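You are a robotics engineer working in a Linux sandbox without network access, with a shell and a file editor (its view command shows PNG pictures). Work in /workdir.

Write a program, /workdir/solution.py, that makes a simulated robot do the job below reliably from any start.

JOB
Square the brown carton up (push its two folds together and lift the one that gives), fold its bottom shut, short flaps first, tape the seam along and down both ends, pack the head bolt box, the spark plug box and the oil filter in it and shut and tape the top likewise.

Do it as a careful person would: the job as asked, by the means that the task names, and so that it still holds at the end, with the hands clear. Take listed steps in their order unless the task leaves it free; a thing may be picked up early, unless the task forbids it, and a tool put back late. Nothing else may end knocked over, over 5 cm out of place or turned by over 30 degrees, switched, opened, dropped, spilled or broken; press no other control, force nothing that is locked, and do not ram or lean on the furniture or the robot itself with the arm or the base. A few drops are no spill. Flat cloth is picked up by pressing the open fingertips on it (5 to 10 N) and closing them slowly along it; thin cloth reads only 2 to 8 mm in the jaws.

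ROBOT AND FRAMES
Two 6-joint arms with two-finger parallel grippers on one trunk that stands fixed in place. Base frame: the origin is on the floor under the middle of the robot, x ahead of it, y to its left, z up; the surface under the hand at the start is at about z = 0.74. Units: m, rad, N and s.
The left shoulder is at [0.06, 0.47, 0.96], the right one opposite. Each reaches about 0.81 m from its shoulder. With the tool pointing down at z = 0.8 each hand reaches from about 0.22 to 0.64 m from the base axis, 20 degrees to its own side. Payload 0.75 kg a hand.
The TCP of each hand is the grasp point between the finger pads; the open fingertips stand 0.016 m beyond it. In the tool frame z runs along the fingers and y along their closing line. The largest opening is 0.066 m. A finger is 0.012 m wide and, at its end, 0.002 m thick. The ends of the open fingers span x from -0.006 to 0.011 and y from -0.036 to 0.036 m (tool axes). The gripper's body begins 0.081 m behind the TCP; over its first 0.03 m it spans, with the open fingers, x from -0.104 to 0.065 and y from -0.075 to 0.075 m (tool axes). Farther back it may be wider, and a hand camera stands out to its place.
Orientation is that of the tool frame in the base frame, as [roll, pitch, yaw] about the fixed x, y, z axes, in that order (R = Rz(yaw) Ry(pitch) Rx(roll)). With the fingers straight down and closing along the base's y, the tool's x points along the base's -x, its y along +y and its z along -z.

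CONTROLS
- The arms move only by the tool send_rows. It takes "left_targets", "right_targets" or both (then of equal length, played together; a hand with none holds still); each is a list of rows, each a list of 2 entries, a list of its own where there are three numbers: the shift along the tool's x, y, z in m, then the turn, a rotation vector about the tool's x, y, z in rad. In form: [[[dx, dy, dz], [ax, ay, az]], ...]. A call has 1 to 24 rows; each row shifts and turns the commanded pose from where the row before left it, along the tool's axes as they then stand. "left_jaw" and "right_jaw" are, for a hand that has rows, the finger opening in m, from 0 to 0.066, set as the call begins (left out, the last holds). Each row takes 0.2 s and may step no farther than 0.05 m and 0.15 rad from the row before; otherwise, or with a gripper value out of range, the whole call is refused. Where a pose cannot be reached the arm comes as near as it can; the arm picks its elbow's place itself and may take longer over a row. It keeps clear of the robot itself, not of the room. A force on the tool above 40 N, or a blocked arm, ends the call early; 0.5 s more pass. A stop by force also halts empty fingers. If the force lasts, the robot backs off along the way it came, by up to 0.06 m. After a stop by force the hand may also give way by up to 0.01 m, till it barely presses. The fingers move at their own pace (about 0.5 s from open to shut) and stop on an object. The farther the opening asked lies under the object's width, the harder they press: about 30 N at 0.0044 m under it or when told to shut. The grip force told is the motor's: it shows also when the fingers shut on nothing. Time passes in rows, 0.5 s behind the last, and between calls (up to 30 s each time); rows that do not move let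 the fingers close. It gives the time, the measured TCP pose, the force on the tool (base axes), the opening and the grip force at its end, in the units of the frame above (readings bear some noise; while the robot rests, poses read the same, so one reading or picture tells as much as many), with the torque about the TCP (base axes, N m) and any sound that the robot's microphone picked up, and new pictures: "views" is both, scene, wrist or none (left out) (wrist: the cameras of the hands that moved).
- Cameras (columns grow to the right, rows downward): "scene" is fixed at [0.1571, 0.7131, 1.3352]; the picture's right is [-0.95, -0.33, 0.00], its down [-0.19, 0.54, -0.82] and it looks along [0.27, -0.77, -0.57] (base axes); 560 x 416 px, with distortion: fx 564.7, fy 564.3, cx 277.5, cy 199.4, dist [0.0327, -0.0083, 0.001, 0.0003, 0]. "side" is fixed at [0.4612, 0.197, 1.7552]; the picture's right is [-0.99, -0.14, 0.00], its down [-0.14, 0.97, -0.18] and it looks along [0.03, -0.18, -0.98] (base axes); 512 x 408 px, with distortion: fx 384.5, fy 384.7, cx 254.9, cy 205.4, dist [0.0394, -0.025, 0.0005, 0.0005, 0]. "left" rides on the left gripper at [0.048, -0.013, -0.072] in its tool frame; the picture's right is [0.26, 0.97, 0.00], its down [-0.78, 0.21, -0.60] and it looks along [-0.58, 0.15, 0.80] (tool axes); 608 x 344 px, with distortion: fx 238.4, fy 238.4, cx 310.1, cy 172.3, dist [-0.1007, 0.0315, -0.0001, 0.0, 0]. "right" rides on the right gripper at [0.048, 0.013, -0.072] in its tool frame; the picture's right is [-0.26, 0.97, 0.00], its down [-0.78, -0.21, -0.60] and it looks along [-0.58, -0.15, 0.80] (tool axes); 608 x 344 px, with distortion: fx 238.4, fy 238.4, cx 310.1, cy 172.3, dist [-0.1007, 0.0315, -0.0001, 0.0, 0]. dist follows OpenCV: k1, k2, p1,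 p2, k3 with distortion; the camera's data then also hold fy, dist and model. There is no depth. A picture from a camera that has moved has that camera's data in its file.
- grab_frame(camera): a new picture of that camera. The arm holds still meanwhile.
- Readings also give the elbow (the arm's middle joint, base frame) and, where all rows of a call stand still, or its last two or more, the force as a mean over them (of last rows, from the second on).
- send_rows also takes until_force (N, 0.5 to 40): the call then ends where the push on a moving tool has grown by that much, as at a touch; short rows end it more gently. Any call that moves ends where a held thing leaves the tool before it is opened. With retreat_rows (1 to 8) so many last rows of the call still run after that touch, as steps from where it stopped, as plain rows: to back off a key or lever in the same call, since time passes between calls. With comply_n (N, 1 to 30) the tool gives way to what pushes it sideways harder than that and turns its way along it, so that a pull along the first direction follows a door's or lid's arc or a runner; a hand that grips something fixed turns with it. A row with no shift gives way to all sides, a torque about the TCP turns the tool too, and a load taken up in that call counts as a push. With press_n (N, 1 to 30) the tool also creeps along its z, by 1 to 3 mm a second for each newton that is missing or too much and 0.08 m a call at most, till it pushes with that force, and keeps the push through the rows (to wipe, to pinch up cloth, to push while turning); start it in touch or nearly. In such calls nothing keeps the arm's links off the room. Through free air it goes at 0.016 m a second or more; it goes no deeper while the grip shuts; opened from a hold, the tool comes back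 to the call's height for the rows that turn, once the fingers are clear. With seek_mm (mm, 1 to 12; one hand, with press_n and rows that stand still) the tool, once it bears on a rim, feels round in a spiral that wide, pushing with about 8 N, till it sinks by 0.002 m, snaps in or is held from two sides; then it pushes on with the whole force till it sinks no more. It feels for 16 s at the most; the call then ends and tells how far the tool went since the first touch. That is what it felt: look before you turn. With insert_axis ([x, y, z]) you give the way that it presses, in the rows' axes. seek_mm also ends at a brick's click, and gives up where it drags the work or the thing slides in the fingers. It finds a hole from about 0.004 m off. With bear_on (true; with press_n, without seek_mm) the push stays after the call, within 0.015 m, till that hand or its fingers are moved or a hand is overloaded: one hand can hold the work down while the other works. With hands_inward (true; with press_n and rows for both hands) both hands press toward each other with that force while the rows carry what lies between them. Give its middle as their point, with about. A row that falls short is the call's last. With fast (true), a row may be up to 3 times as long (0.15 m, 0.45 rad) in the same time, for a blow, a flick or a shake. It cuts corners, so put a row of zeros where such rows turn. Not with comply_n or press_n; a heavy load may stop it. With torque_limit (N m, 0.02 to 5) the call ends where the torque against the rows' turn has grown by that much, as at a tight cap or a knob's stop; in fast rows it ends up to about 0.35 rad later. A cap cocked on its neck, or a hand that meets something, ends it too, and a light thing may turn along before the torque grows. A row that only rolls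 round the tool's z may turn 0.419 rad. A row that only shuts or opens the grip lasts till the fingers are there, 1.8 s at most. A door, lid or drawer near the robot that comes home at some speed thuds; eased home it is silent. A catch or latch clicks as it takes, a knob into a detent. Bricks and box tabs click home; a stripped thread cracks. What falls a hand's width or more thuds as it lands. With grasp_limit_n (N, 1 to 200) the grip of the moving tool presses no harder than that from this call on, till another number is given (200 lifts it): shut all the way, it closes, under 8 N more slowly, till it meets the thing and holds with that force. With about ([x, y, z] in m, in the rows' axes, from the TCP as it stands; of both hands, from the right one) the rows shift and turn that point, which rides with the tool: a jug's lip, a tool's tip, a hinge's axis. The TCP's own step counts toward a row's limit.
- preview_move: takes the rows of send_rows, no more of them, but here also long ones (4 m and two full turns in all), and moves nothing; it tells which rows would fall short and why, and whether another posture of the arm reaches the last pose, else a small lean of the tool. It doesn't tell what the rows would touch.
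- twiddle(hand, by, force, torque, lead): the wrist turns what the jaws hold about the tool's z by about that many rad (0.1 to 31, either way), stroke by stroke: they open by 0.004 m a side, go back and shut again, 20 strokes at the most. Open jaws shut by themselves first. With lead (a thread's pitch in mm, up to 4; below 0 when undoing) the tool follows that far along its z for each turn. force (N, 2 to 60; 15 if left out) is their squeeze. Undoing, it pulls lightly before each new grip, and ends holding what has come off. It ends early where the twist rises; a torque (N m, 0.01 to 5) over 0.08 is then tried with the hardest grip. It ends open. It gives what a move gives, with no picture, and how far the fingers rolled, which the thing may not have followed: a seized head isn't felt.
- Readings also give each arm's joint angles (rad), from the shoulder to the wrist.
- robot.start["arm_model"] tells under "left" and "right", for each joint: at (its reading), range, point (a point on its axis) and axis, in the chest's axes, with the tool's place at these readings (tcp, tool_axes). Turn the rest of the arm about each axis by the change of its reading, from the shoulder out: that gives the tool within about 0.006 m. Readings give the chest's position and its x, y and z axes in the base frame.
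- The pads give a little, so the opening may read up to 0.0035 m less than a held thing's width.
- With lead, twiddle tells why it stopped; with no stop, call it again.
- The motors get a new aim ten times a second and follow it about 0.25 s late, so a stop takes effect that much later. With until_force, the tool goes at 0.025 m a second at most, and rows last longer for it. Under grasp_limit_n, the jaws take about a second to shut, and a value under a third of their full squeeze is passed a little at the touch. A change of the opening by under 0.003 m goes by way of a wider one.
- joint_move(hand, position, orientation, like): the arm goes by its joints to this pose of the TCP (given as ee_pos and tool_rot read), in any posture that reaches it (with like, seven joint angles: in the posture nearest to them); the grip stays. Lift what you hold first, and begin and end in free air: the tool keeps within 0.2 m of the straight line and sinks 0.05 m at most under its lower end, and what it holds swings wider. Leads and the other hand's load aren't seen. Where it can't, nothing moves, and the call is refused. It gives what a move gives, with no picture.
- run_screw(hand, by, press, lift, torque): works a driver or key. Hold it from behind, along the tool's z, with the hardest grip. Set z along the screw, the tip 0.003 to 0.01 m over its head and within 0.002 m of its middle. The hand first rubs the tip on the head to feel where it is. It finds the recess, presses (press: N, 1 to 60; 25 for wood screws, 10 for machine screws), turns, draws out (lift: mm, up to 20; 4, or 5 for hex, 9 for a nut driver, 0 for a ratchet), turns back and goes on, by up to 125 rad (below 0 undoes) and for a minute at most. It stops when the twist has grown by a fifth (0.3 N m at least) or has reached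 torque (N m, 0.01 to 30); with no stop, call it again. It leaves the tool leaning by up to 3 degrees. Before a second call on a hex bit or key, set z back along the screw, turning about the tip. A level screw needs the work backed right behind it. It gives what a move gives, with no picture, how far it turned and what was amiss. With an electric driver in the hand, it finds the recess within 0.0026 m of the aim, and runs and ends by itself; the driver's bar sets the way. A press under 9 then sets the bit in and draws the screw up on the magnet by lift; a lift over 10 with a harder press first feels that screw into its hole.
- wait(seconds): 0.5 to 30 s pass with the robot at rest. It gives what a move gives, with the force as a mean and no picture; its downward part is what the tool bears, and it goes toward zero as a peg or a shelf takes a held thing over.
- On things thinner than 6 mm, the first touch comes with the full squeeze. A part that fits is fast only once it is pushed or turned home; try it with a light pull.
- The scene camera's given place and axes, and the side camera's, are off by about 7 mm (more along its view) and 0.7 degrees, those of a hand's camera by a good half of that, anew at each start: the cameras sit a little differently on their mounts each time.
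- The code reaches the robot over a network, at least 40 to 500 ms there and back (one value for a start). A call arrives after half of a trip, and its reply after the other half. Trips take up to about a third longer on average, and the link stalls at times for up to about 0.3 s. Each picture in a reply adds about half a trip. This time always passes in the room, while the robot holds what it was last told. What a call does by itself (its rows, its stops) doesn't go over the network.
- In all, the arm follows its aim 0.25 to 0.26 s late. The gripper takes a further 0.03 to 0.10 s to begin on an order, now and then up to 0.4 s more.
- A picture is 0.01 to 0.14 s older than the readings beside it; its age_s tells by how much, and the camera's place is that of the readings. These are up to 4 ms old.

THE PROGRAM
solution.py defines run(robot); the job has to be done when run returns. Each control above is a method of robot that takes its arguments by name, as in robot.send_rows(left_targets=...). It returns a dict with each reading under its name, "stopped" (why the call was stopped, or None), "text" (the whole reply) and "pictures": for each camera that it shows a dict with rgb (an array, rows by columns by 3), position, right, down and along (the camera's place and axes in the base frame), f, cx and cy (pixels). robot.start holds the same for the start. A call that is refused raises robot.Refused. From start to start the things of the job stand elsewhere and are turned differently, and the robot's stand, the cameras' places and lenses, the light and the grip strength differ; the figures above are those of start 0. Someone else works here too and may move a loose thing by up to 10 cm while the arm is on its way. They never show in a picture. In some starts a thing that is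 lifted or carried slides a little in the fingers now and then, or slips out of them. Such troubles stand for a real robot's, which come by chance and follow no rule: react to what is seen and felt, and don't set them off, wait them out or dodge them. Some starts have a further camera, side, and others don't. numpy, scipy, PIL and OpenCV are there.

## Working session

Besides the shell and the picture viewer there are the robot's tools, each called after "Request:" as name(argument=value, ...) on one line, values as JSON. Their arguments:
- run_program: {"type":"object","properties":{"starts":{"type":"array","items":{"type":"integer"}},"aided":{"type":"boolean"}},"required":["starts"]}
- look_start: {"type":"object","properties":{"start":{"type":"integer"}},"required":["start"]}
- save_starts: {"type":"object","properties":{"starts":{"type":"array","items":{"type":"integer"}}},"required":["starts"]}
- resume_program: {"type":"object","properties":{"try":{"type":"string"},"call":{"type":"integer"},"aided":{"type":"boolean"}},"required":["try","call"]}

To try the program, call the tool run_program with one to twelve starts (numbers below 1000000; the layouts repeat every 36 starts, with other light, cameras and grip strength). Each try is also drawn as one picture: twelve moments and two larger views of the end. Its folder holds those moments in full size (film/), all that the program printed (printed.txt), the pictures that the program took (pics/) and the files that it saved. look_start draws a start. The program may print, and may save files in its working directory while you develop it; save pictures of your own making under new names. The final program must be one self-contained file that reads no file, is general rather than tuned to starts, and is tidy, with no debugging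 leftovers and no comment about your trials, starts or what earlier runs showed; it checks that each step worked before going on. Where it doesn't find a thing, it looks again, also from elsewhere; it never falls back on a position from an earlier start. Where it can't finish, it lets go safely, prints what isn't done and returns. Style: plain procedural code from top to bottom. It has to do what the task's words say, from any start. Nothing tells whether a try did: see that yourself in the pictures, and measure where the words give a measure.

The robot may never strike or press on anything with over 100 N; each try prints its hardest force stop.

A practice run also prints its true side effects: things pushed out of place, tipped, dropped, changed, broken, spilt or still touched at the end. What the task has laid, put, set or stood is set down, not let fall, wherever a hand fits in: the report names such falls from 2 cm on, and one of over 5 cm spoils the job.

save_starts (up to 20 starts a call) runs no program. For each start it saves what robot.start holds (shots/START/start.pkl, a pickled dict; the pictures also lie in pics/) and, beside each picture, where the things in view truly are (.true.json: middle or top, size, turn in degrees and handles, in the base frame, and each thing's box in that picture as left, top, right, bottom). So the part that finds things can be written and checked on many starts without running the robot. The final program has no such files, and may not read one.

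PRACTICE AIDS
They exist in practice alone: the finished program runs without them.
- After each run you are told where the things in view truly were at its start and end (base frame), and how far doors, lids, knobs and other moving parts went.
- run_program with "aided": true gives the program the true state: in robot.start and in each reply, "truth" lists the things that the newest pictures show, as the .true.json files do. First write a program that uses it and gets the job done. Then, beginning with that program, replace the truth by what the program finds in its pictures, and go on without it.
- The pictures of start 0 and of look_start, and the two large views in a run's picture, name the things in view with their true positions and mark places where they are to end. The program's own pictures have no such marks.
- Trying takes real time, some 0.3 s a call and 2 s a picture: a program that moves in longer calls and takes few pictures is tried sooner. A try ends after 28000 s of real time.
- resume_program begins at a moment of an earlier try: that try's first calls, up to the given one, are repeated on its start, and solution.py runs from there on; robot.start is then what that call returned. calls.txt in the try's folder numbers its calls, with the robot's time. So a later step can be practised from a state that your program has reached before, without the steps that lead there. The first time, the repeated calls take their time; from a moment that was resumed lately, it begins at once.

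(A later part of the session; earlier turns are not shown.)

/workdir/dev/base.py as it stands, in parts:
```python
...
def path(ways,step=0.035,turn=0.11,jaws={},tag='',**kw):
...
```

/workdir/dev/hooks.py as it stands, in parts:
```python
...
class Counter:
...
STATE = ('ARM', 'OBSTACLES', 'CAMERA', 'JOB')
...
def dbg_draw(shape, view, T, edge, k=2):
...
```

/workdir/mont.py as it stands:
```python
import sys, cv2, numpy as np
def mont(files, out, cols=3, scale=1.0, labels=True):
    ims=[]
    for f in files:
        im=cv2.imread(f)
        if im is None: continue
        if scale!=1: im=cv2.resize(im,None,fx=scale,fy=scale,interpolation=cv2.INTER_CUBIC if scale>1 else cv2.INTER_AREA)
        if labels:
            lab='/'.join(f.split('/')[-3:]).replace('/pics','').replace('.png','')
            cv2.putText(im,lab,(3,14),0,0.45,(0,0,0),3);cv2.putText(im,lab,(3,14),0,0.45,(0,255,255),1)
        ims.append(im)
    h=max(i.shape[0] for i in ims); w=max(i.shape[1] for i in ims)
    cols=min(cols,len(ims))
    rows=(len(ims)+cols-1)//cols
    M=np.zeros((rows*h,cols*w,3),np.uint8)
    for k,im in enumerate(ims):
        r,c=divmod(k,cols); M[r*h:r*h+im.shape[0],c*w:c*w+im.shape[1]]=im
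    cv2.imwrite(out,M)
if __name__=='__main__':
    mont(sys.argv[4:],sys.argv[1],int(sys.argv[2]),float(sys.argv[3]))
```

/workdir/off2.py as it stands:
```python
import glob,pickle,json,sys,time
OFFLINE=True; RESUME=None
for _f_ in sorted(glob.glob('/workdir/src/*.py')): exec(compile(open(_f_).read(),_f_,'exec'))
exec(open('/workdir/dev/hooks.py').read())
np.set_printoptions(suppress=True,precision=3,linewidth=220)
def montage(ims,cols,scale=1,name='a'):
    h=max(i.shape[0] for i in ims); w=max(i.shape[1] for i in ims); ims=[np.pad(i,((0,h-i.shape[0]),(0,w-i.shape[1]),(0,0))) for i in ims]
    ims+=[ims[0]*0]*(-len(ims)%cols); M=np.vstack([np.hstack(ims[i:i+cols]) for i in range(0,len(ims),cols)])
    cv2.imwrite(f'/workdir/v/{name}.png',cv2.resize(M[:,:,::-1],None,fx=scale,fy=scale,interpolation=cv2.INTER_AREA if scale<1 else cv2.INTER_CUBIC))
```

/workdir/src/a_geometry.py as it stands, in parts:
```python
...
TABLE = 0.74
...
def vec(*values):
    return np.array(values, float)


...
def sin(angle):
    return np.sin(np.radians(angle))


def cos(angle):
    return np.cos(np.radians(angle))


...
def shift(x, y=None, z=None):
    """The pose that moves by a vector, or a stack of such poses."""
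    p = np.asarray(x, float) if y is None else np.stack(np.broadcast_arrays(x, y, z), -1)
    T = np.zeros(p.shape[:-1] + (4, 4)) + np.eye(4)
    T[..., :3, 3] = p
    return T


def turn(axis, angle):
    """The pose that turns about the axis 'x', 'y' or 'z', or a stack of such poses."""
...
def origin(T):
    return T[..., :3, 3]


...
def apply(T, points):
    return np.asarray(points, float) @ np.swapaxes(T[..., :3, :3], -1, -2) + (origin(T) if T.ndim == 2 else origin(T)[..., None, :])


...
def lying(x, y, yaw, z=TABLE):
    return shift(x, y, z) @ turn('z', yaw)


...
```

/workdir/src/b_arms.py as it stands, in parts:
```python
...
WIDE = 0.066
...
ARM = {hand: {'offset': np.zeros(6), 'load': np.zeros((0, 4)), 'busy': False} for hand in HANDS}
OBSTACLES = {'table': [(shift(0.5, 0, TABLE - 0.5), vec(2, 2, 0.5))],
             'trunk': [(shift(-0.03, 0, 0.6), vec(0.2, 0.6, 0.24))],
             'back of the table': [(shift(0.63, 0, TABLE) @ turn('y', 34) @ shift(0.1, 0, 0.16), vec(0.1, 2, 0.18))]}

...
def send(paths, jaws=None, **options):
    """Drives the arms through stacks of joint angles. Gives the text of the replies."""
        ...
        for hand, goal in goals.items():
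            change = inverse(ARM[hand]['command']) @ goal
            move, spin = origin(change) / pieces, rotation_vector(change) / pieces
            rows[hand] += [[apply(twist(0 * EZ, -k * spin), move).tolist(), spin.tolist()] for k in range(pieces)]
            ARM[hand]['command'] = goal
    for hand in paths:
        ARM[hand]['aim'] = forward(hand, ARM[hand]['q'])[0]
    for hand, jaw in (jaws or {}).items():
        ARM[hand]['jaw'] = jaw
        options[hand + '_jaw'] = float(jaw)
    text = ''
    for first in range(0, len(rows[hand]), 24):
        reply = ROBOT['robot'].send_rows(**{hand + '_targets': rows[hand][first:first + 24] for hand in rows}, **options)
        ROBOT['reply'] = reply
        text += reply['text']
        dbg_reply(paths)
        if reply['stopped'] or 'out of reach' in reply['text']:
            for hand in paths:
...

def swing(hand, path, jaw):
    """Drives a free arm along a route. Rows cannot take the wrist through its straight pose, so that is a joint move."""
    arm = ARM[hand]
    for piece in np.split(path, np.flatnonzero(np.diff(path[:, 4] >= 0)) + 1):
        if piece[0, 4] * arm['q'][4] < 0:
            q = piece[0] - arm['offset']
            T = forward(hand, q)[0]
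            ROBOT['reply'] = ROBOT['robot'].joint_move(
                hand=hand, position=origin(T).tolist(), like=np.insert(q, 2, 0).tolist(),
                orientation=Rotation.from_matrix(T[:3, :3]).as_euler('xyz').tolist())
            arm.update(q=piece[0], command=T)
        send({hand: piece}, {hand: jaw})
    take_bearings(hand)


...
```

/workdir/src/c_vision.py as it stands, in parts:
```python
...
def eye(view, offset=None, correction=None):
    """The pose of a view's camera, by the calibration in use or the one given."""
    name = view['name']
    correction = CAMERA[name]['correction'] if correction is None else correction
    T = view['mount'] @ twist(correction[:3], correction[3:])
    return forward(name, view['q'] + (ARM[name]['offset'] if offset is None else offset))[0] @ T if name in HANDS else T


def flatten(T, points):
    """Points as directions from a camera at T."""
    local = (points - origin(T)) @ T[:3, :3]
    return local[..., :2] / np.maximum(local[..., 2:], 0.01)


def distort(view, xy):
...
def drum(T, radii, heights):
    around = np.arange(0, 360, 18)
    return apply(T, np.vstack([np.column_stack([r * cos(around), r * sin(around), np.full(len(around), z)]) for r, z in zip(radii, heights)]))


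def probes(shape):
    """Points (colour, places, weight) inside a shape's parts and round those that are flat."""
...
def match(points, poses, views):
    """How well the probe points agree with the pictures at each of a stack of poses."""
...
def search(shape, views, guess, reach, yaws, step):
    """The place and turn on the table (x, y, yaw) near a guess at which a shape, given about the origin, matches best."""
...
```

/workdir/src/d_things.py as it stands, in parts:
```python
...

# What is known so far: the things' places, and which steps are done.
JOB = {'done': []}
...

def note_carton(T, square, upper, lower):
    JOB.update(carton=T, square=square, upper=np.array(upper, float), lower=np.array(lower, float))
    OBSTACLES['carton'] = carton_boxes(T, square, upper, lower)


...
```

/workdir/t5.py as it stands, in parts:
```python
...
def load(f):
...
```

```bash
cd /workdir; cat mk2.py; cat fake.py; cat f1.py; cat show.sh
```

```text
#!/usr/bin/env python3
# mk2.py [dev files...] [@run:mark] | final
import sys,base64,pickle,glob,re
out=''.join(open(f).read() for f in sorted(glob.glob('/workdir/src/*.py')));res='RESUME=None\n'
if sys.argv[1:]==['final']:
    out=''.join(l for l in out.splitlines(True) if not l.strip().startswith('dbg')); assert 'dbg' not in out
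    out=out.rstrip('\n')+'\n'
else:
    out+=open('/workdir/dev/hooks.py').read()
    for a in sys.argv[1:]:
        if a.startswith('@'):
            run,m=a[1:].split(':'); d=sorted(glob.glob(f'/workdir/runs/{run}*'))[-1]; b=open(f'{d}/mark_{m}.pkl','rb').read()
            res='RESUME=%r\n'%base64.b64encode(b).decode(); print('resume',d.split('/')[-1],pickle.loads(b)['n'])
        else: out+=open(f'/workdir/dev/{a}.py').read()
    out+=res
open('/workdir/solution.py','w').write(out); compile(out,'s','exec')
exec(open('/workdir/off2.py').read())
LAY=pickle.load(open('/workdir/layouts.pkl','rb'))
VERB=[False]; NOTE=[]
def dbg(*a):
    if a and a[0]=='approach': NOTE.append('/'.join('%.1f'%m for m,_ in a[1].values()))
    if a and a[0]=='drag': NOTE.append('drag>%s'%(None if a[3] is None else '%.2f,%.2f,%d'%tuple(a[3])))
    if VERB[0]: print(*[_f(x) for x in a])
def dbg_reply(paths):
    c,r=spheres('left',ARM['left']['q'][None],ARM['left']['jaw']); d=(distance_to_arm(c,'right')-r).min()
    if d<0.005: NOTE.append('ARMS%d'%(d*1000))
def dbg_truth(*a,**k): pass
def command_for(hand,q,drag): return forward(hand,q)[0]
class FakeRobot:
    def __init__(s):
        s.q={h:joints(h,shift(0.33,0.42*SIDE[h],1.06)@pointing(0,80),1)[0] for h in HANDS}; s.jaw={h:WIDE for h in HANDS}; s.t=0; s.n=0; s.start=s.reply()
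    def reply(s):
        r=dict(stopped=None,text='heard: rip snap',clock=s.t); s.n+=1
        for h in HANDS:
            T=forward(h,s.q[h])[0]; r.update({h+'_joint angles':np.insert(s.q[h],2,0),h+'_ee_pos':origin(T),h+'_tool_rot':Rotation.from_matrix(T[:3,:3]).as_euler('xyz'),h+'_finger_gap':s.jaw[h],h+'_ft_force':np.zeros(3)})
        return r
    def send_rows(s,**k):
        for h in HANDS:
            if h+'_targets' in k: s.q[h]=ARM[h]['q'].copy(); n=len(k[h+'_targets'])
            if h+'_jaw' in k: s.jaw[h]=k[h+'_jaw']
        s.t+=0.2*n+0.8; return s.reply()
    def joint_move(s,**k): s.t+=2; return s.reply()
    def wait(s,seconds): s.t+=seconds; return s.reply()
def feel(directions,farthest,**k):
    press({h:[aim(h,0.006*d)] for h,d in directions.items()}); return {h:aim(h) for h in directions}
def lag(hand): return 0.005*axis(aim(hand),2)*vec(1,1,0)/max(np.linalg.norm(axis(aim(hand),2)[:2]),0.1)
def settle(*h): pass
def take(name): ROBOT['robot'].t+=2; return dict(name=name,q=ARM[name]['q'] if name in HANDS else None,mount=shift(0.048,0,-0.072))
def eye(view): return forward(view['name'],view['q'])[0]@view['mount']
def find_carton(shape_of,guesses,spread):
    views=[]
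    for hand in HANDS:
        if not ARM[hand]['busy']: views.append(look(hand,origin(JOB['carton'])+0.02*EZ,0.33,views,steep=0.15))
    return np.array(guesses[0],float)
def check_carton(*c): pass
def find_thing(name,hand,views=()):
    return [look(hand,origin(JOB[name]),0.27)]
BASE=dict(OBSTACLES)
def setup(s):
    L=LAY[s]; JOB.clear(); JOB['done']=[]; OBSTACLES.clear(); OBSTACLES.update(BASE); NOTE.clear()
    for h in HANDS: ARM[h].update(load=np.zeros((0,4)),busy=False)
    start_arms(FakeRobot()); note_tube([*L['carton'],2])
    b=lying(*L['spark plug box']); OBSTACLES['board']=[(b@shift(0,0,0),BOARD*vec(0.5,0.53,1))]
    for n in list(GOODS)+['tape gun']: note_thing(n,resting(n,*L[n]))
    JOB['near edge']=min(block(T, half)[:, 0].min() for name in ('carton', 'board') for T, half in OBSTACLES[name])
def trial(steps,starts=range(36)):
    for s in starts:
        setup(s); t=time.time()
        try:
            for f in steps: NOTE.append('|'); f()
        except RuntimeError as e: NOTE.append('FAIL %s'%e); VERB[0] and traceback.print_exc()
        print('%2d'%s,' '.join(NOTE),'  sim %d cpu %.0f'%(ROBOT['robot'].t,time.time()-t),flush=True)
exec(open('/workdir/fake.py').read())
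def show(): NOTE.append('%.2f,%.2f,%d'%tuple(place_of(JOB['carton'])))
trial([square_up,stand_up,show])
#!/bin/bash
# show.sh cols scale [grep pattern] [skip]
R=${RUN:-$(ls -d /workdir/runs/* | tail -1)}
cut -c1-${W:-170} $R/log.txt | sed 's/(the readings are from.*//' | tail -n ${N:-70}
grep -A12 Traceback $R/printed.txt
python3 /workdir/mont.py /workdir/v/a.png ${1:-4} ${2:-0.7} $(ls $R/pics/*.png | grep -v '/000_' | grep -E "${3:-.}" | tail -n ${4:-16})
```

```bash
cd /workdir && cat dev/e2.py; tail -45 runs/056_start0/log.txt | cut -c1-260; ls runs | tail -5
```

```text
def carton():
    o,yaw=K['o'],K['yaw']; u=Rz(rad(yaw))[:,0]; v=Rz(rad(yaw))[:,1]
    return u,v,(lambda a,b,z: o+a*u+b*v+z*EZ)
def opened():
    OFF['right']=A(-16.8,12.5,-15.9,30.7,38.3,37.5)/1000; OFF['left']=A(-12.4,-10.6,8.8,10.6,8.9,82.9)/1000
    for h in OFF: reset(h)
    T=truth(); c=T['brown carton']; yaw=K['yaw']=c['yaw']; K['o']=A(*c['centre'][:2],TABLE); u,v,P=carton()
    RL=tool(yaw+15,45); RR=tool(yaw+180-10,55)
    fly({'left':tip(P(-0.13,0,0.12),RL),'right':tip(P(0.275,0,0.14),RR)},jaws={'left':0,'right':0})
    fly({'left':tip(P(-0.13,0,0.05),RL),'right':tip(P(0.275,0,0.05),RR)})
    fly({'left':tip(P(-0.13,0,0.02),RL),'right':tip(P(0.275,0,0.02),RR)},step=0.015)
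    hit=feel({'left':-EZ,'right':-EZ},0.03)
    go({h:aim(h,(hit[h][2]+0.002-aim(h)[0][2])*EZ) for h in hit})
    go({'left':aim('left',0.017*u),'right':aim('right',-0.010*u)},step=0.004)
    feel({'right':-u},0.03,limit=0.005)
    pl=aim('left')[0]; pr=aim('right')[0]; K['pr']=pr
    W={'left':[],'right':[]}
    for b in rad(np.arange(5,91,5)):
        d=0.15*(1-np.cos(b)); e=0.008*min(1,b/0.3)*np.cos(b)
        W['left'].append((pl+u*(d*0.8+e),RL)); W['right'].append((pr-u*d*0.2+EZ*(0.15*np.sin(b)-0.004-0.008*np.sin(b)),RR))
    for i in range(0,18,6): path({h:W[h][i:i+6] for h in W},step=0.015); snap('scene')
def overbent():
    u,v,P=carton(); p,R=aim('right'); log(p,aim('left')[0])
    go({'left':aim('left',-0.03*u)},step=0.02); snap('side')
    go({'left':aim('left',-0.08*u-0.04*v+0.12*EZ)})
    for k in range(1,5):
        go({'right':(p-u*0.02*k-EZ*0.013*k,R)},step=0.005); snap('side',k)
    go({'right':(p+u*0.02-EZ*0.02,R)},step=0.01); snap('side','back')
    go({'right':aim('right',0.06*u+0.06*EZ)},step=0.02); snap('scene','released')
    S['robot'].wait(seconds=5); snap('side','5s')
def run(robot): stages(robot,[opened,overbent])
  .36 t73 r [0.12  0.066 0.961] e[1 1 5] r[ 0 -1  0] F[ 3 11 -4] g66.0
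  .38 t76 r [ 0.222 -0.133  0.912] e[ 0  0 -7] r[-1  0  0] F[ 2  9 -5] g66.0
  .40 t82 r [ 0.404 -0.17   1.018] e[ -8 139  83] r[ 58  45 -35] F[-1  1 -8] g66.0
  .41 t85 r [ 0.411 -0.308  0.935] e[-1  0  0] r[1 0 0] F[-1  0 -5] g66.0
  .43 t88 r [ 0.548 -0.25   0.934] e[  0  -4 -10] r[-1  1  0] F[-20  -6  -3] g66.0
  .45 t93 r [ 0.435 -0.323  0.921] e[2 1 3] r[ 0 -1  0] F[13  1 -3] g66.0
  .47 t97 r [ 0.602 -0.371  1.144] e[-1  1 -3] r[0 1 0] F[10  1 -1] g66.0
  .49 t102 r [ 0.33  -0.42   1.056] e[ 0  0 -4] r[0 1 0] F[8 2 3] g66.0
calibrated [   0.439   -0.059 -100.488] 0.9706 [  3.969   2.829  -9.917   1.975 -10.661  41.657  -1.143  -0.232   3.802   1.613   3.08    0.064 -12.969  -6.528   3.842  -3.444   5.858  24.802  -1.409   0.778  -0.009  -2.795   0.568   0.896  -0.     -0.     -0.
  .50 t108 l [0.428 0.214 1.063] e[ 3  0 -5] r[1 0 0] F[-11   5  -6] g66.0
THING head bolt box [   0.547    0.257 -105.18 ] doubt [0.383 0.713 0.481] share 0.9783 true ((0.543 0.262 0.763) -105 0)
THING spark plug box [   0.47     0.278 -104.957] doubt [0.393 0.673 0.758] share 1 true ((0.465 0.282 0.761) -105 0)
THING oil filter [0.396 0.299 0.182] doubt [0.48  0.493 7.859] share 1 true ((0.389 0.302 0.775) -105 0)
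  .52 t110 r [ 0.412 -0.486  1.046] e[ 0  0 -3] r[0 1 1] F[-10   3  -5] g66.0
THING tape gun [ 0.446 -0.398 -1.113] doubt [0.352 0.271 0.184] share 1 true ((0.447 -0.394 0.769) 0 0)
MARK survey 53 real 123 s cpu 6
opening [   0.439   -0.059 -100.488    2.   ] 0.5192
approach {left:(0.8308 (0 64 90)) right:(0.6842 (90))}
  .54 t117 l [0.669 0.123 1.037] e[ 0 -3 -8] r[0 1 0] F[ 0 -1  3] g0.0
  .56 t121 l [0.458 0.083 0.804] e[ -6   5 -20] r[1 2 0] F[-3  1  2] g0.0
  .57 t123 r [ 0.396 -0.309  0.845] e[ 3 -2  0] r[ 0  0 -1] F[2 0 5] g66.0
  .58 t124 l [0.464 0.069 0.776] e[ 1 -1  2] r[0 0 0] F[-10   8   3] g0.0 r [ 0.393 -0.303  0.795] e[0 0 0] r[0 0 0] F[3 1 3] g66.0
CHECK [-0.999 -2.177  0.254] share 0.9563
  .62 t126 l [0.462 0.066 0.758] e[0 0 1] r[0 0 0] F[-9  7  6] g0.0 r [ 0.395 -0.298  0.776] e[0 1 0] r[0 0 0] F[-5 -2  5] g66.0
  .63 t128 l [0.467 0.058 0.758] e[8 9 3] r[1 0 0] F[-12  17  10] g0.0 r [ 0.396 -0.289  0.774] e[-2 -8 -2] r[0 0 0] F[-12 -12   7] g66.0
squeezed 0.01001 0.008443
  .64 t131 l [0.468 0.061 0.758] e[10 12  2] r[ 1 -1  0] F[16 -3 -4] g0.0 r [ 0.399 -0.282  0.821] e[ 0 -9 -3] r[0 0 0] F[-4 -9 -6] g66.0
## popped (0.438 -0.05 0.756) -100 7 bB=0 bT=0 bw=178 fB=0 fT=0 lB=0 lT=0 lw=2
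  .66 t134 l [0.482 0.073 0.756] e[26 38  1] r[11 -3  2] F[-4  3  2] g0.0 r [ 0.419 -0.256  0.892] e[  3 -75 -17] r[-3  0 -1] F[4 1 3] g66.0 stopped in row 14 (right hand): the force on the tool passed its limit at 40 N
Traceback (most recent call last):
  File "solution.py", line 1337, in stages
    f(); dbg_mark(n)
    ~^^
  File "solution.py", line 1185, in square_up
    open_carton(plans, opened)
    ~~~~~~~~~~~^^^^^^^^^^^^^^^
  File "solution.py", line 1160, in open_carton
    press(part_of(plans, 7, 16), 0.012)
    ~~~~~^^^^^^^^^^^^^^^^^^^^^^^^^^^^^^
  File "solution.py", line 321, in press
    return send(paths, jaws, **options)
  File "solution.py", line 308, in send
    raise RuntimeError('a move was cut short: %s' % (reply['stopped'] or 'out of reach'))
RuntimeError: a move was cut short: stopped in row 14 (right hand): the force on the tool passed its limit at 40 N (the readings are from after the stop); the commanded pose is now the measured one

055_start31
055_start9
056_start0
056_start21
056_start34
```

```bash
cd /workdir && cat > /tmp/lf.py <<'E'
import json,glob,numpy as np,pickle
L=pickle.load(open('layouts.pkl','rb'))
print(L[0].keys())
rows=[]
for s in range(36):
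    T={}
    for f in glob.glob(f'shots/{s}/pics/*.true.json'):
        d=json.load(open(f)); d=d['things'] if isinstance(d,dict) else d
        for t in d: T[t['name']]=t
    if s==0: print(T.keys())
    l=[t for n,t in T.items() if 'leaf' in n or 'sheet' in n or 'instr' in n]
    if not l: print(s,'none');continue
    l=l[0]; c=l['centre']; yaw=np.radians(l['yaw'])
    cs=np.array([[a*0.21,b*0.0965] for a in(-1,1) for b in(-1,1)])@np.array([[np.cos(yaw),np.sin(yaw)],[-np.sin(yaw),np.cos(yaw)]])+c[:2]
    near=cs[np.argsort(cs[:,0])[:2]]
    x,y,w=L[s]['carton']; w=np.radians(w)
    cc=np.array([[a,b] for a in(-.11,.26) for b in(-.1255,.1255)])@np.array([[np.cos(w),np.sin(w)],[-np.sin(w),np.cos(w)]])+(x,y)
    rows.append((near[:,0].min(),s,near.round(2).tolist(),round(cc[:,0].max(),3),round(cc[:,0].min(),3),round(x,3)))
for r in sorted(rows): print('%.3f'%r[0],*r[1:])
E
python3 /tmp/lf.py
```

```text
dict_keys(['head bolt box', 'spark plug box', 'oil filter', 'order board', 'carton', 'tape gun'])
dict_keys(['brown carton', 'head bolt box', 'brown carton inside', 'spark plug box', 'oil filter', 'order board', 'brown carton back bottom flap', 'brown carton front bottom flap', 'brown carton left bottom flap', 'brown carton back wall', 'brown carton left wall', 'brown carton back top flap', 'brown carton left top flap', 'brown carton front top flap'])
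0 none
1 none
2 none
4 none
5 none
6 none
7 none
9 none
10 none
11 none
12 none
13 none
16 none
17 none
18 none
19 none
20 none
21 none
22 none
23 none
24 none
27 none
28 none
29 none
30 none
31 none
32 none
33 none
35 none
0.546 34 [[0.55, -0.2], [0.66, 0.2]] 0.567 0.168 0.404
0.584 26 [[0.58, -0.36], [0.63, 0.05]] 0.514 0.244 0.375
0.609 8 [[0.61, -0.01], [0.7, -0.42]] 0.467 0.184 0.332
0.638 3 [[0.64, -0.36], [0.69, 0.06]] 0.527 0.251 0.384
0.648 25 [[0.65, -0.32], [0.68, 0.1]] 0.589 0.283 0.424
0.650 14 [[0.65, -0.48], [0.66, -0.06]] 0.61 0.34 0.471
0.667 15 [[0.67, -0.42], [0.73, -0.0]] 0.668 0.276 0.438
```

```bash
cd /workdir && ls runs/056_start34/pics | head -40; cat off2.py; python3 mont.py v/a.png 3 0.9 shots/34/pics/000_scene.png shots/26/pics/000_scene.png shots/8/pics/000_scene.png $(ls runs/056_start34/pics/*.png | grep -v /000_ | head -9)
```

```text
000_left.json
000_left.png
000_right.json
000_right.png
000_scene.json
000_scene.png
000_side.json
000_side.png
import glob,pickle,json,sys,time
OFFLINE=True; RESUME=None
for _f_ in sorted(glob.glob('/workdir/src/*.py')): exec(compile(open(_f_).read(),_f_,'exec'))
exec(open('/workdir/dev/hooks.py').read())
np.set_printoptions(suppress=True,precision=3,linewidth=220)
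def montage(ims,cols,scale=1,name='a'):
    h=max(i.shape[0] for i in ims); w=max(i.shape[1] for i in ims); ims=[np.pad(i,((0,h-i.shape[0]),(0,w-i.shape[1]),(0,0))) for i in ims]
    ims+=[ims[0]*0]*(-len(ims)%cols); M=np.vstack([np.hstack(ims[i:i+cols]) for i in range(0,len(ims),cols)])
    cv2.imwrite(f'/workdir/v/{name}.png',cv2.resize(M[:,:,::-1],None,fx=scale,fy=scale,interpolation=cv2.INTER_AREA if scale<1 else cv2.INTER_CUBIC))
```

View /workdir/v/a.png

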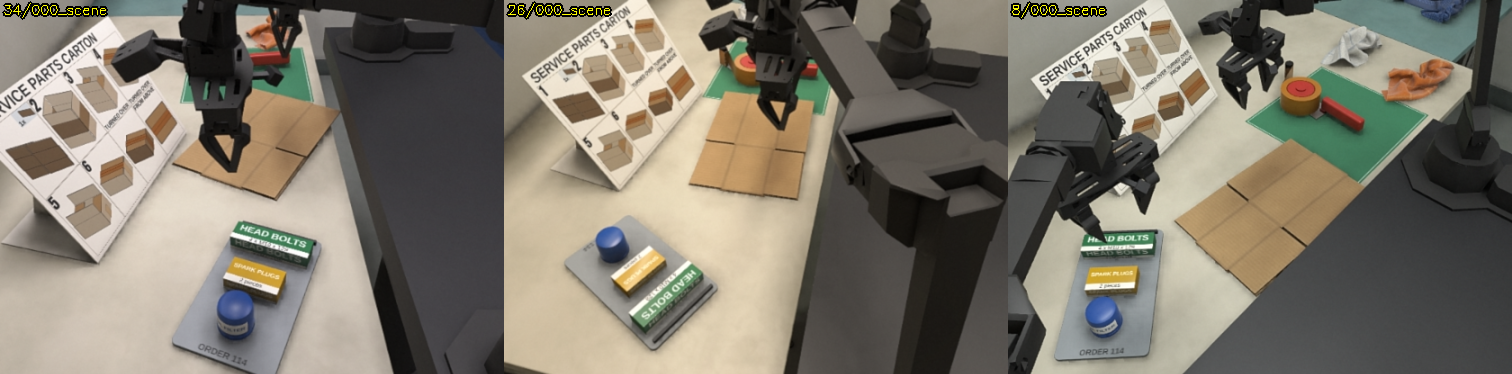

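```bash
cd /workdir && cat > /tmp/lf2.py <<'E'
exec(open('/workdir/off2.py').read())
import collections,os
names=collections.Counter(); leaf={}
ims=[]
for s in sorted(map(int,os.listdir('shots'))):
    T={}
    for f in glob.glob(f'shots/{s}/pics/*.true.json'):
        d=json.load(open(f)); d=d['things'] if isinstance(d,dict) else d
        for t in d: T[t['name']]=t
    for n in T:
        if not n.startswith('brown'): names[n]+=1
    for n,t in T.items():
        if 'leaf' in n: leaf[s]=t
print(names); print(leaf[34], list(leaf))
for s,t in leaf.items():
    P=pickle.load(open(f'shots/{s}/start.pkl','rb'))['pictures']
    for cam in ('scene',):
        p=P[cam]; T=shift(p['position']); T[:3,:3]=np.column_stack([p['right'],p['down'],p['along']])
        view=dict(focus=vec(p['f'],p.get('fy',p['f'])),centre=vec(p['cx'],p['cy']),dist=np.array(p.get('dist',np.zeros(5))))
        F=lying(t['centre'][0],t['centre'][1],t['yaw']+90)@shift(-0.0965,0,0)@turn('y',-56)
        a,b=np.meshgrid(np.arange(0.33,-0.02,-0.001),np.arange(0.23,-0.23,-0.001),indexing='ij')
        px=distort(view,flatten(T,apply(F,np.stack([a,b,0*a],-1).reshape(-1,3)))).reshape(*a.shape,2).astype(np.float32)
        ims.append(cv2.remap(p['rgb'],px[...,0],px[...,1],cv2.INTER_LINEAR))
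montage(ims[:6],3,1)
E
python3 /tmp/lf2.py
```

```text
Counter({'head bolt box': 36, 'spark plug box': 36, 'oil filter': 36, 'order board': 32, 'red tape gun': 9, 'leaflet': 7})
{'name': 'leaflet', 'centre': [0.694, -0.026, 0.873], 'size': [0.42, 0.193, 0.265], 'yaw': -105.0, 'tilt': 0, 'foot_top_z': [0.74, 1.005], 'box': [-10, 65, 252, 354]} [3, 8, 14, 15, 25, 26, 34]
```

View /workdir/v/a.png

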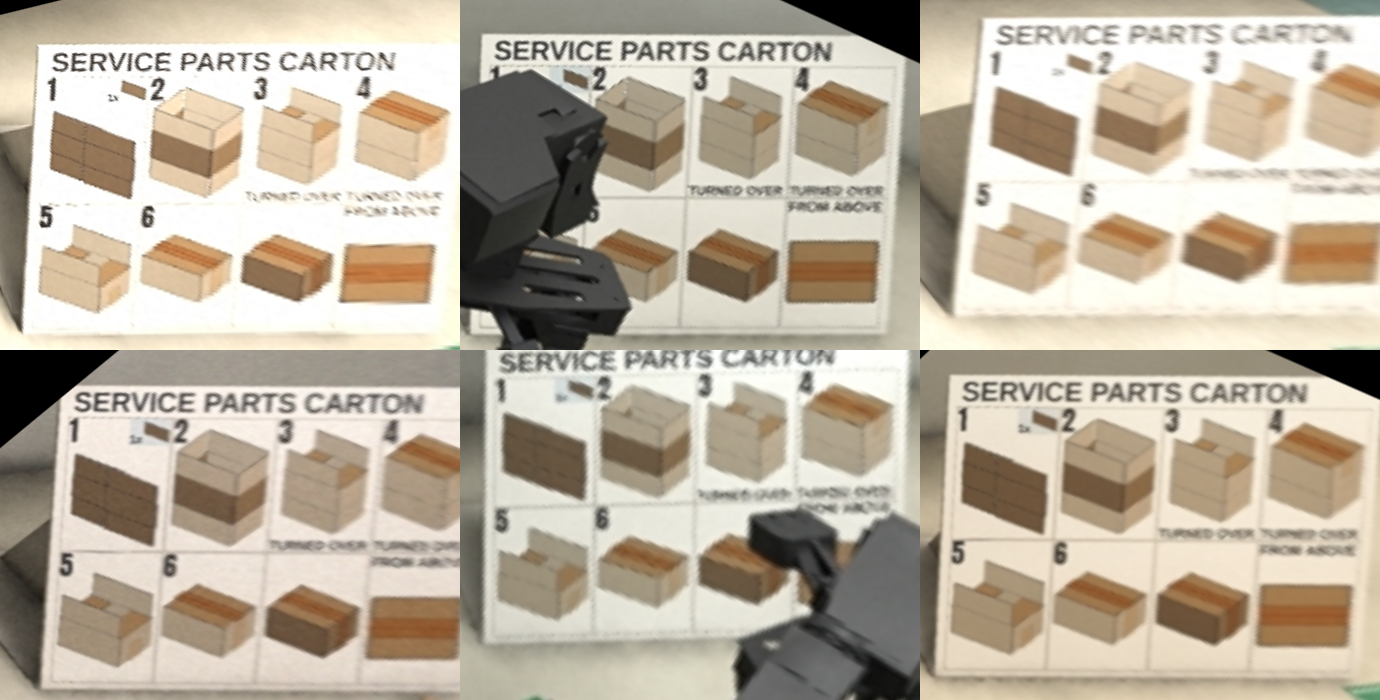

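```bash
cd /workdir && cat > /tmp/lf3.py <<'E'
exec(open('/workdir/off2.py').read())
ims=[]
for s in range(36):
    P=pickle.load(open(f'shots/{s}/start.pkl','rb'))['pictures']
    cam='side' if 'side' in P else 'scene'
    p=P[cam]; T=shift(p['position']); T[:3,:3]=np.column_stack([p['right'],p['down'],p['along']])
    view=dict(focus=vec(p['f'],p.get('fy',p['f'])),centre=vec(p['cx'],p['cy']),dist=np.array(p.get('dist',np.zeros(5))))
    a,b=np.meshgrid(np.arange(0.85,0.2,-0.0025),np.arange(-0.15,-0.85,-0.0025),indexing='ij')
    px=distort(view,flatten(T,np.stack([a,b,0*a+TABLE],-1))).astype(np.float32)
    im=cv2.remap(p['rgb'],px[...,0],px[...,1],cv2.INTER_LINEAR)
    for x in (0.4,0.6): im[int((0.85-x)/0.0025),::4]=(255,0,0)
    for y in (-0.4,-0.6): im[::4,int((-0.15-y)/0.0025)]=(255,0,0)
    cv2.putText(im,str(s),(2,14),0,0.5,(255,255,0),2)
    ims.append(im)
montage(ims,7,0.85)
E
python3 /tmp/lf3.py; grep -i -h -A3 "side effect" runs/0{44,49,52}*/*.txt | head
```

```text
(no output)
```

View /workdir/v/a.png

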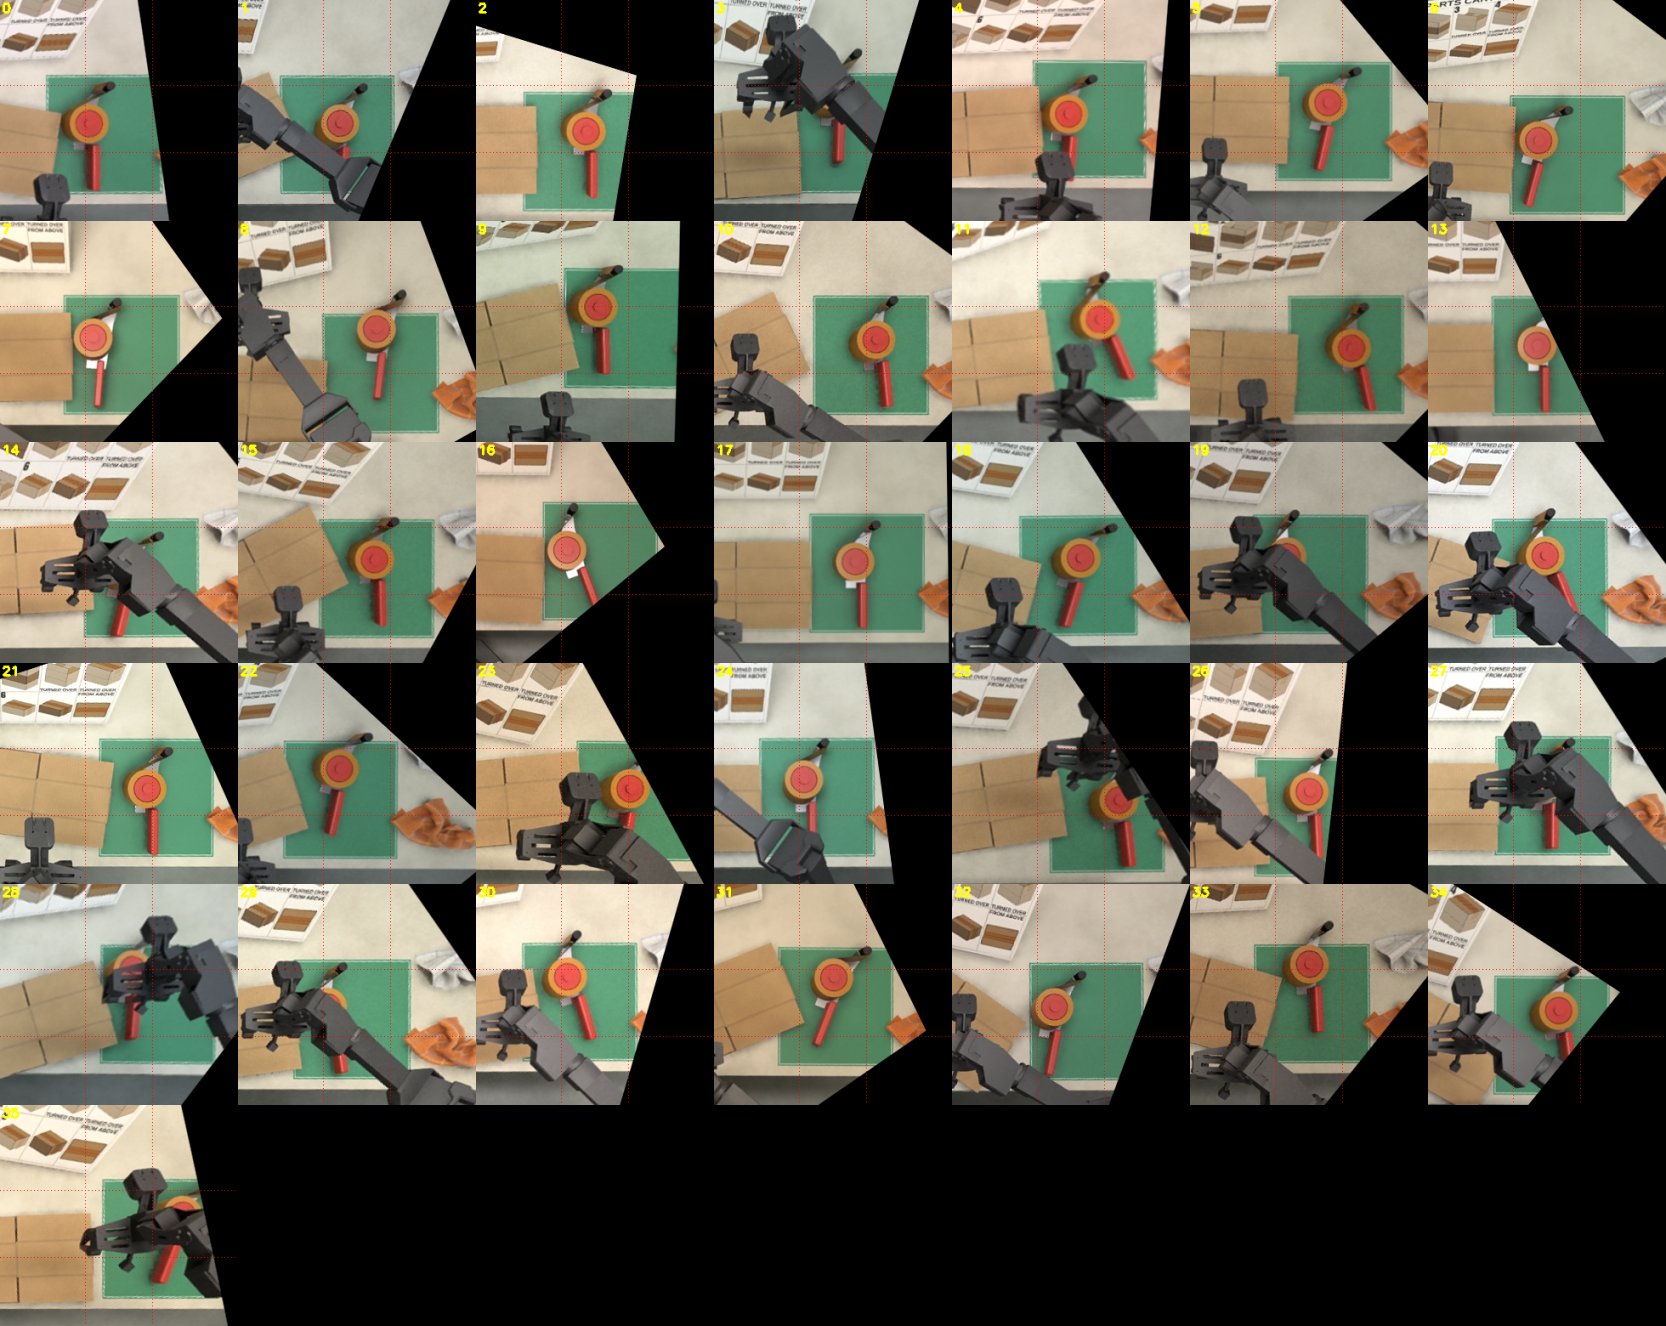

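```bash
cd /workdir && python3 - <<'E'
import re
p='src/b_arms.py'; s=open(p).read()
s=s.replace("""        ARM[hand]['jaw'] = jaw
        options[hand + '_jaw'] = float(jaw)""","""        ARM[hand]['jaw'] = options[hand + '_jaw'] = float(min(jaw, WIDE))""")
s=s.replace("""            arm.update(q=piece[0], command=T)
        send({hand: piece}, {hand: jaw})
""","""            arm.update(q=piece[0], command=T)
        send({hand: eased(np.vstack([arm['q'], piece]))}, {hand: jaw})
""")
s=s.replace('''def swing(hand, path, jaw):''','''def eased(path):
    """The steps of a path after its start, with the last ones shortened so that the arm does not overshoot."""
    last = len(path) - 1
    places = np.r_[np.arange(1, last - 2), last - vec(2.1, 1.4, 0.8, 0.35, 0.1, 0)]
    return np.column_stack([np.interp(places[places > 0], np.arange(len(path)), angles) for angles in path.T])


def swing(hand, path, jaw):''')
s=s.replace("""             'trunk': [(shift(-0.03, 0, 0.6), vec(0.2, 0.6, 0.24))],
             'back of the table': [(shift(0.63, 0, TABLE) @ turn('y', 34) @ shift(0.1, 0, 0.16), vec(0.1, 2, 0.18))]}""","""             'trunk': [(shift(-0.03, 0, 0.6), vec(0.2, 0.6, 0.24))]}""")
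open(p,'w').write(s)
p='src/d_things.py'; s=open(p).read()
s=s.replace("""# What is known so far""","""# The leaflet's frame lies in the middle of its lower edge, with x pointing away from the reader.
LEAFLET = turn('y', -63) @ shift(0.1485, 0, 0)

# What is known so far""")
s=s.replace('''def note_carton(T''','''def leaflet_shape(T):
    """Its two rows of drawings."""
    return [('brown', drum(T @ LEAFLET @ shift(up, across, 0), (0.038, 0.038), (0, 0))[::3])
            for up in (-0.09, 0.042) for across in (-0.15, -0.05, 0.05, 0.15)]


def note_leaflet(T, width):
    OBSTACLES['leaflet'] = [(T @ LEAFLET @ shift(0, 0, -0.04), vec(0.155, width / 2, 0.045))]


def note_carton(T''',1)
s=s.replace("drum(T @ LEAFLET @ shift(up, across, 0), (0.038, 0.038), (0, 0))[::3]","drum(T @ LEAFLET @ shift(up, across, 0), (0.038, 0.038), (0, 0))")
open(p,'w').write(s)
E
cat > /tmp/lf4.py <<'E'
exec(open('/workdir/off2.py').read())
ims=[]
for d in sorted(glob.glob('runs/056*')):
    st=pickle.load(open(d+'/mark_survey.pkl','rb')); V=pickle.load(open(d+'/views.pkl','rb'))
    for k in STATE: globals()[k].clear(); globals()[k].update(st[k])
    V=[dict(v,colours={}) for v in V if v['n']<=st['n']]
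    t=time.time()
    pts=probes(leaflet_shape(lying(0,0,0)))
    vs=V
    place=search(leaflet_shape(lying(0,0,0)),vs,vec(0.7,-0.15,0),(0.18,0.24),np.arange(-21,22,7),0.02)
    tr=st['truth'].get('leaflet')
    print(d,len(V),place,origin(lying(*place)@shift(0.0965,0,0)),tr and (tr['centre'],tr['yaw']+90),time.time()-t,match(pts,lying(*place,0)[None],vs),match(pts,lying(*place,0)[None]@shift(0.05,0.05,0),vs))
    sc=[match(pts,lying(*place,0)[None],[v])[0] for v in vs]; print(np.round(sc,2))
    for k in np.argsort(sc)[::-1][:3]: ims.append(dbg_draw(leaflet_shape(lying(*place)),vs[k],eye(vs[k]),None,1))
montage(ims,3,0.9)
E
python3 /tmp/lf4.py
```

```text
runs/056_start0 17 [ 0.677 -0.148  1.75 ] [ 0.774 -0.145  0.74 ] ([0.766, -0.135, 0.873], 2.0) 2.905825614929199 [0.314] [0.254]
[0.28 0.27 0.34 0.31 0.3  0.3  0.31 0.31 0.3  0.3  0.35 0.36 0.3  0.3  0.33 0.35 0.34]
runs/056_start21 18 [ 0.677 -0.26  -0.875] [ 0.774 -0.261  0.74 ] ([0.768, -0.251, 0.873], 0.0) 3.43379545211792 [0.346] [0.25]
[0.4  0.33 0.44 0.36 0.34 0.39 0.36 0.33 0.33 0.43 0.35 0.31 0.29 0.3  0.3  0.34 0.32 0.3 ]Traceback (most recent call last):
  File "/tmp/lf4.py", line 4, in <module>
    st=pickle.load(open(d+'/mark_survey.pkl','rb')); V=pickle.load(open(d+'/views.pkl','rb'))
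                   ~~~~^^^^^^^^^^^^^^^^^^^^^^^^^^^
FileNotFoundError: [Errno 2] No such file or directory: 'runs/056_start34/mark_survey.pkl'
```

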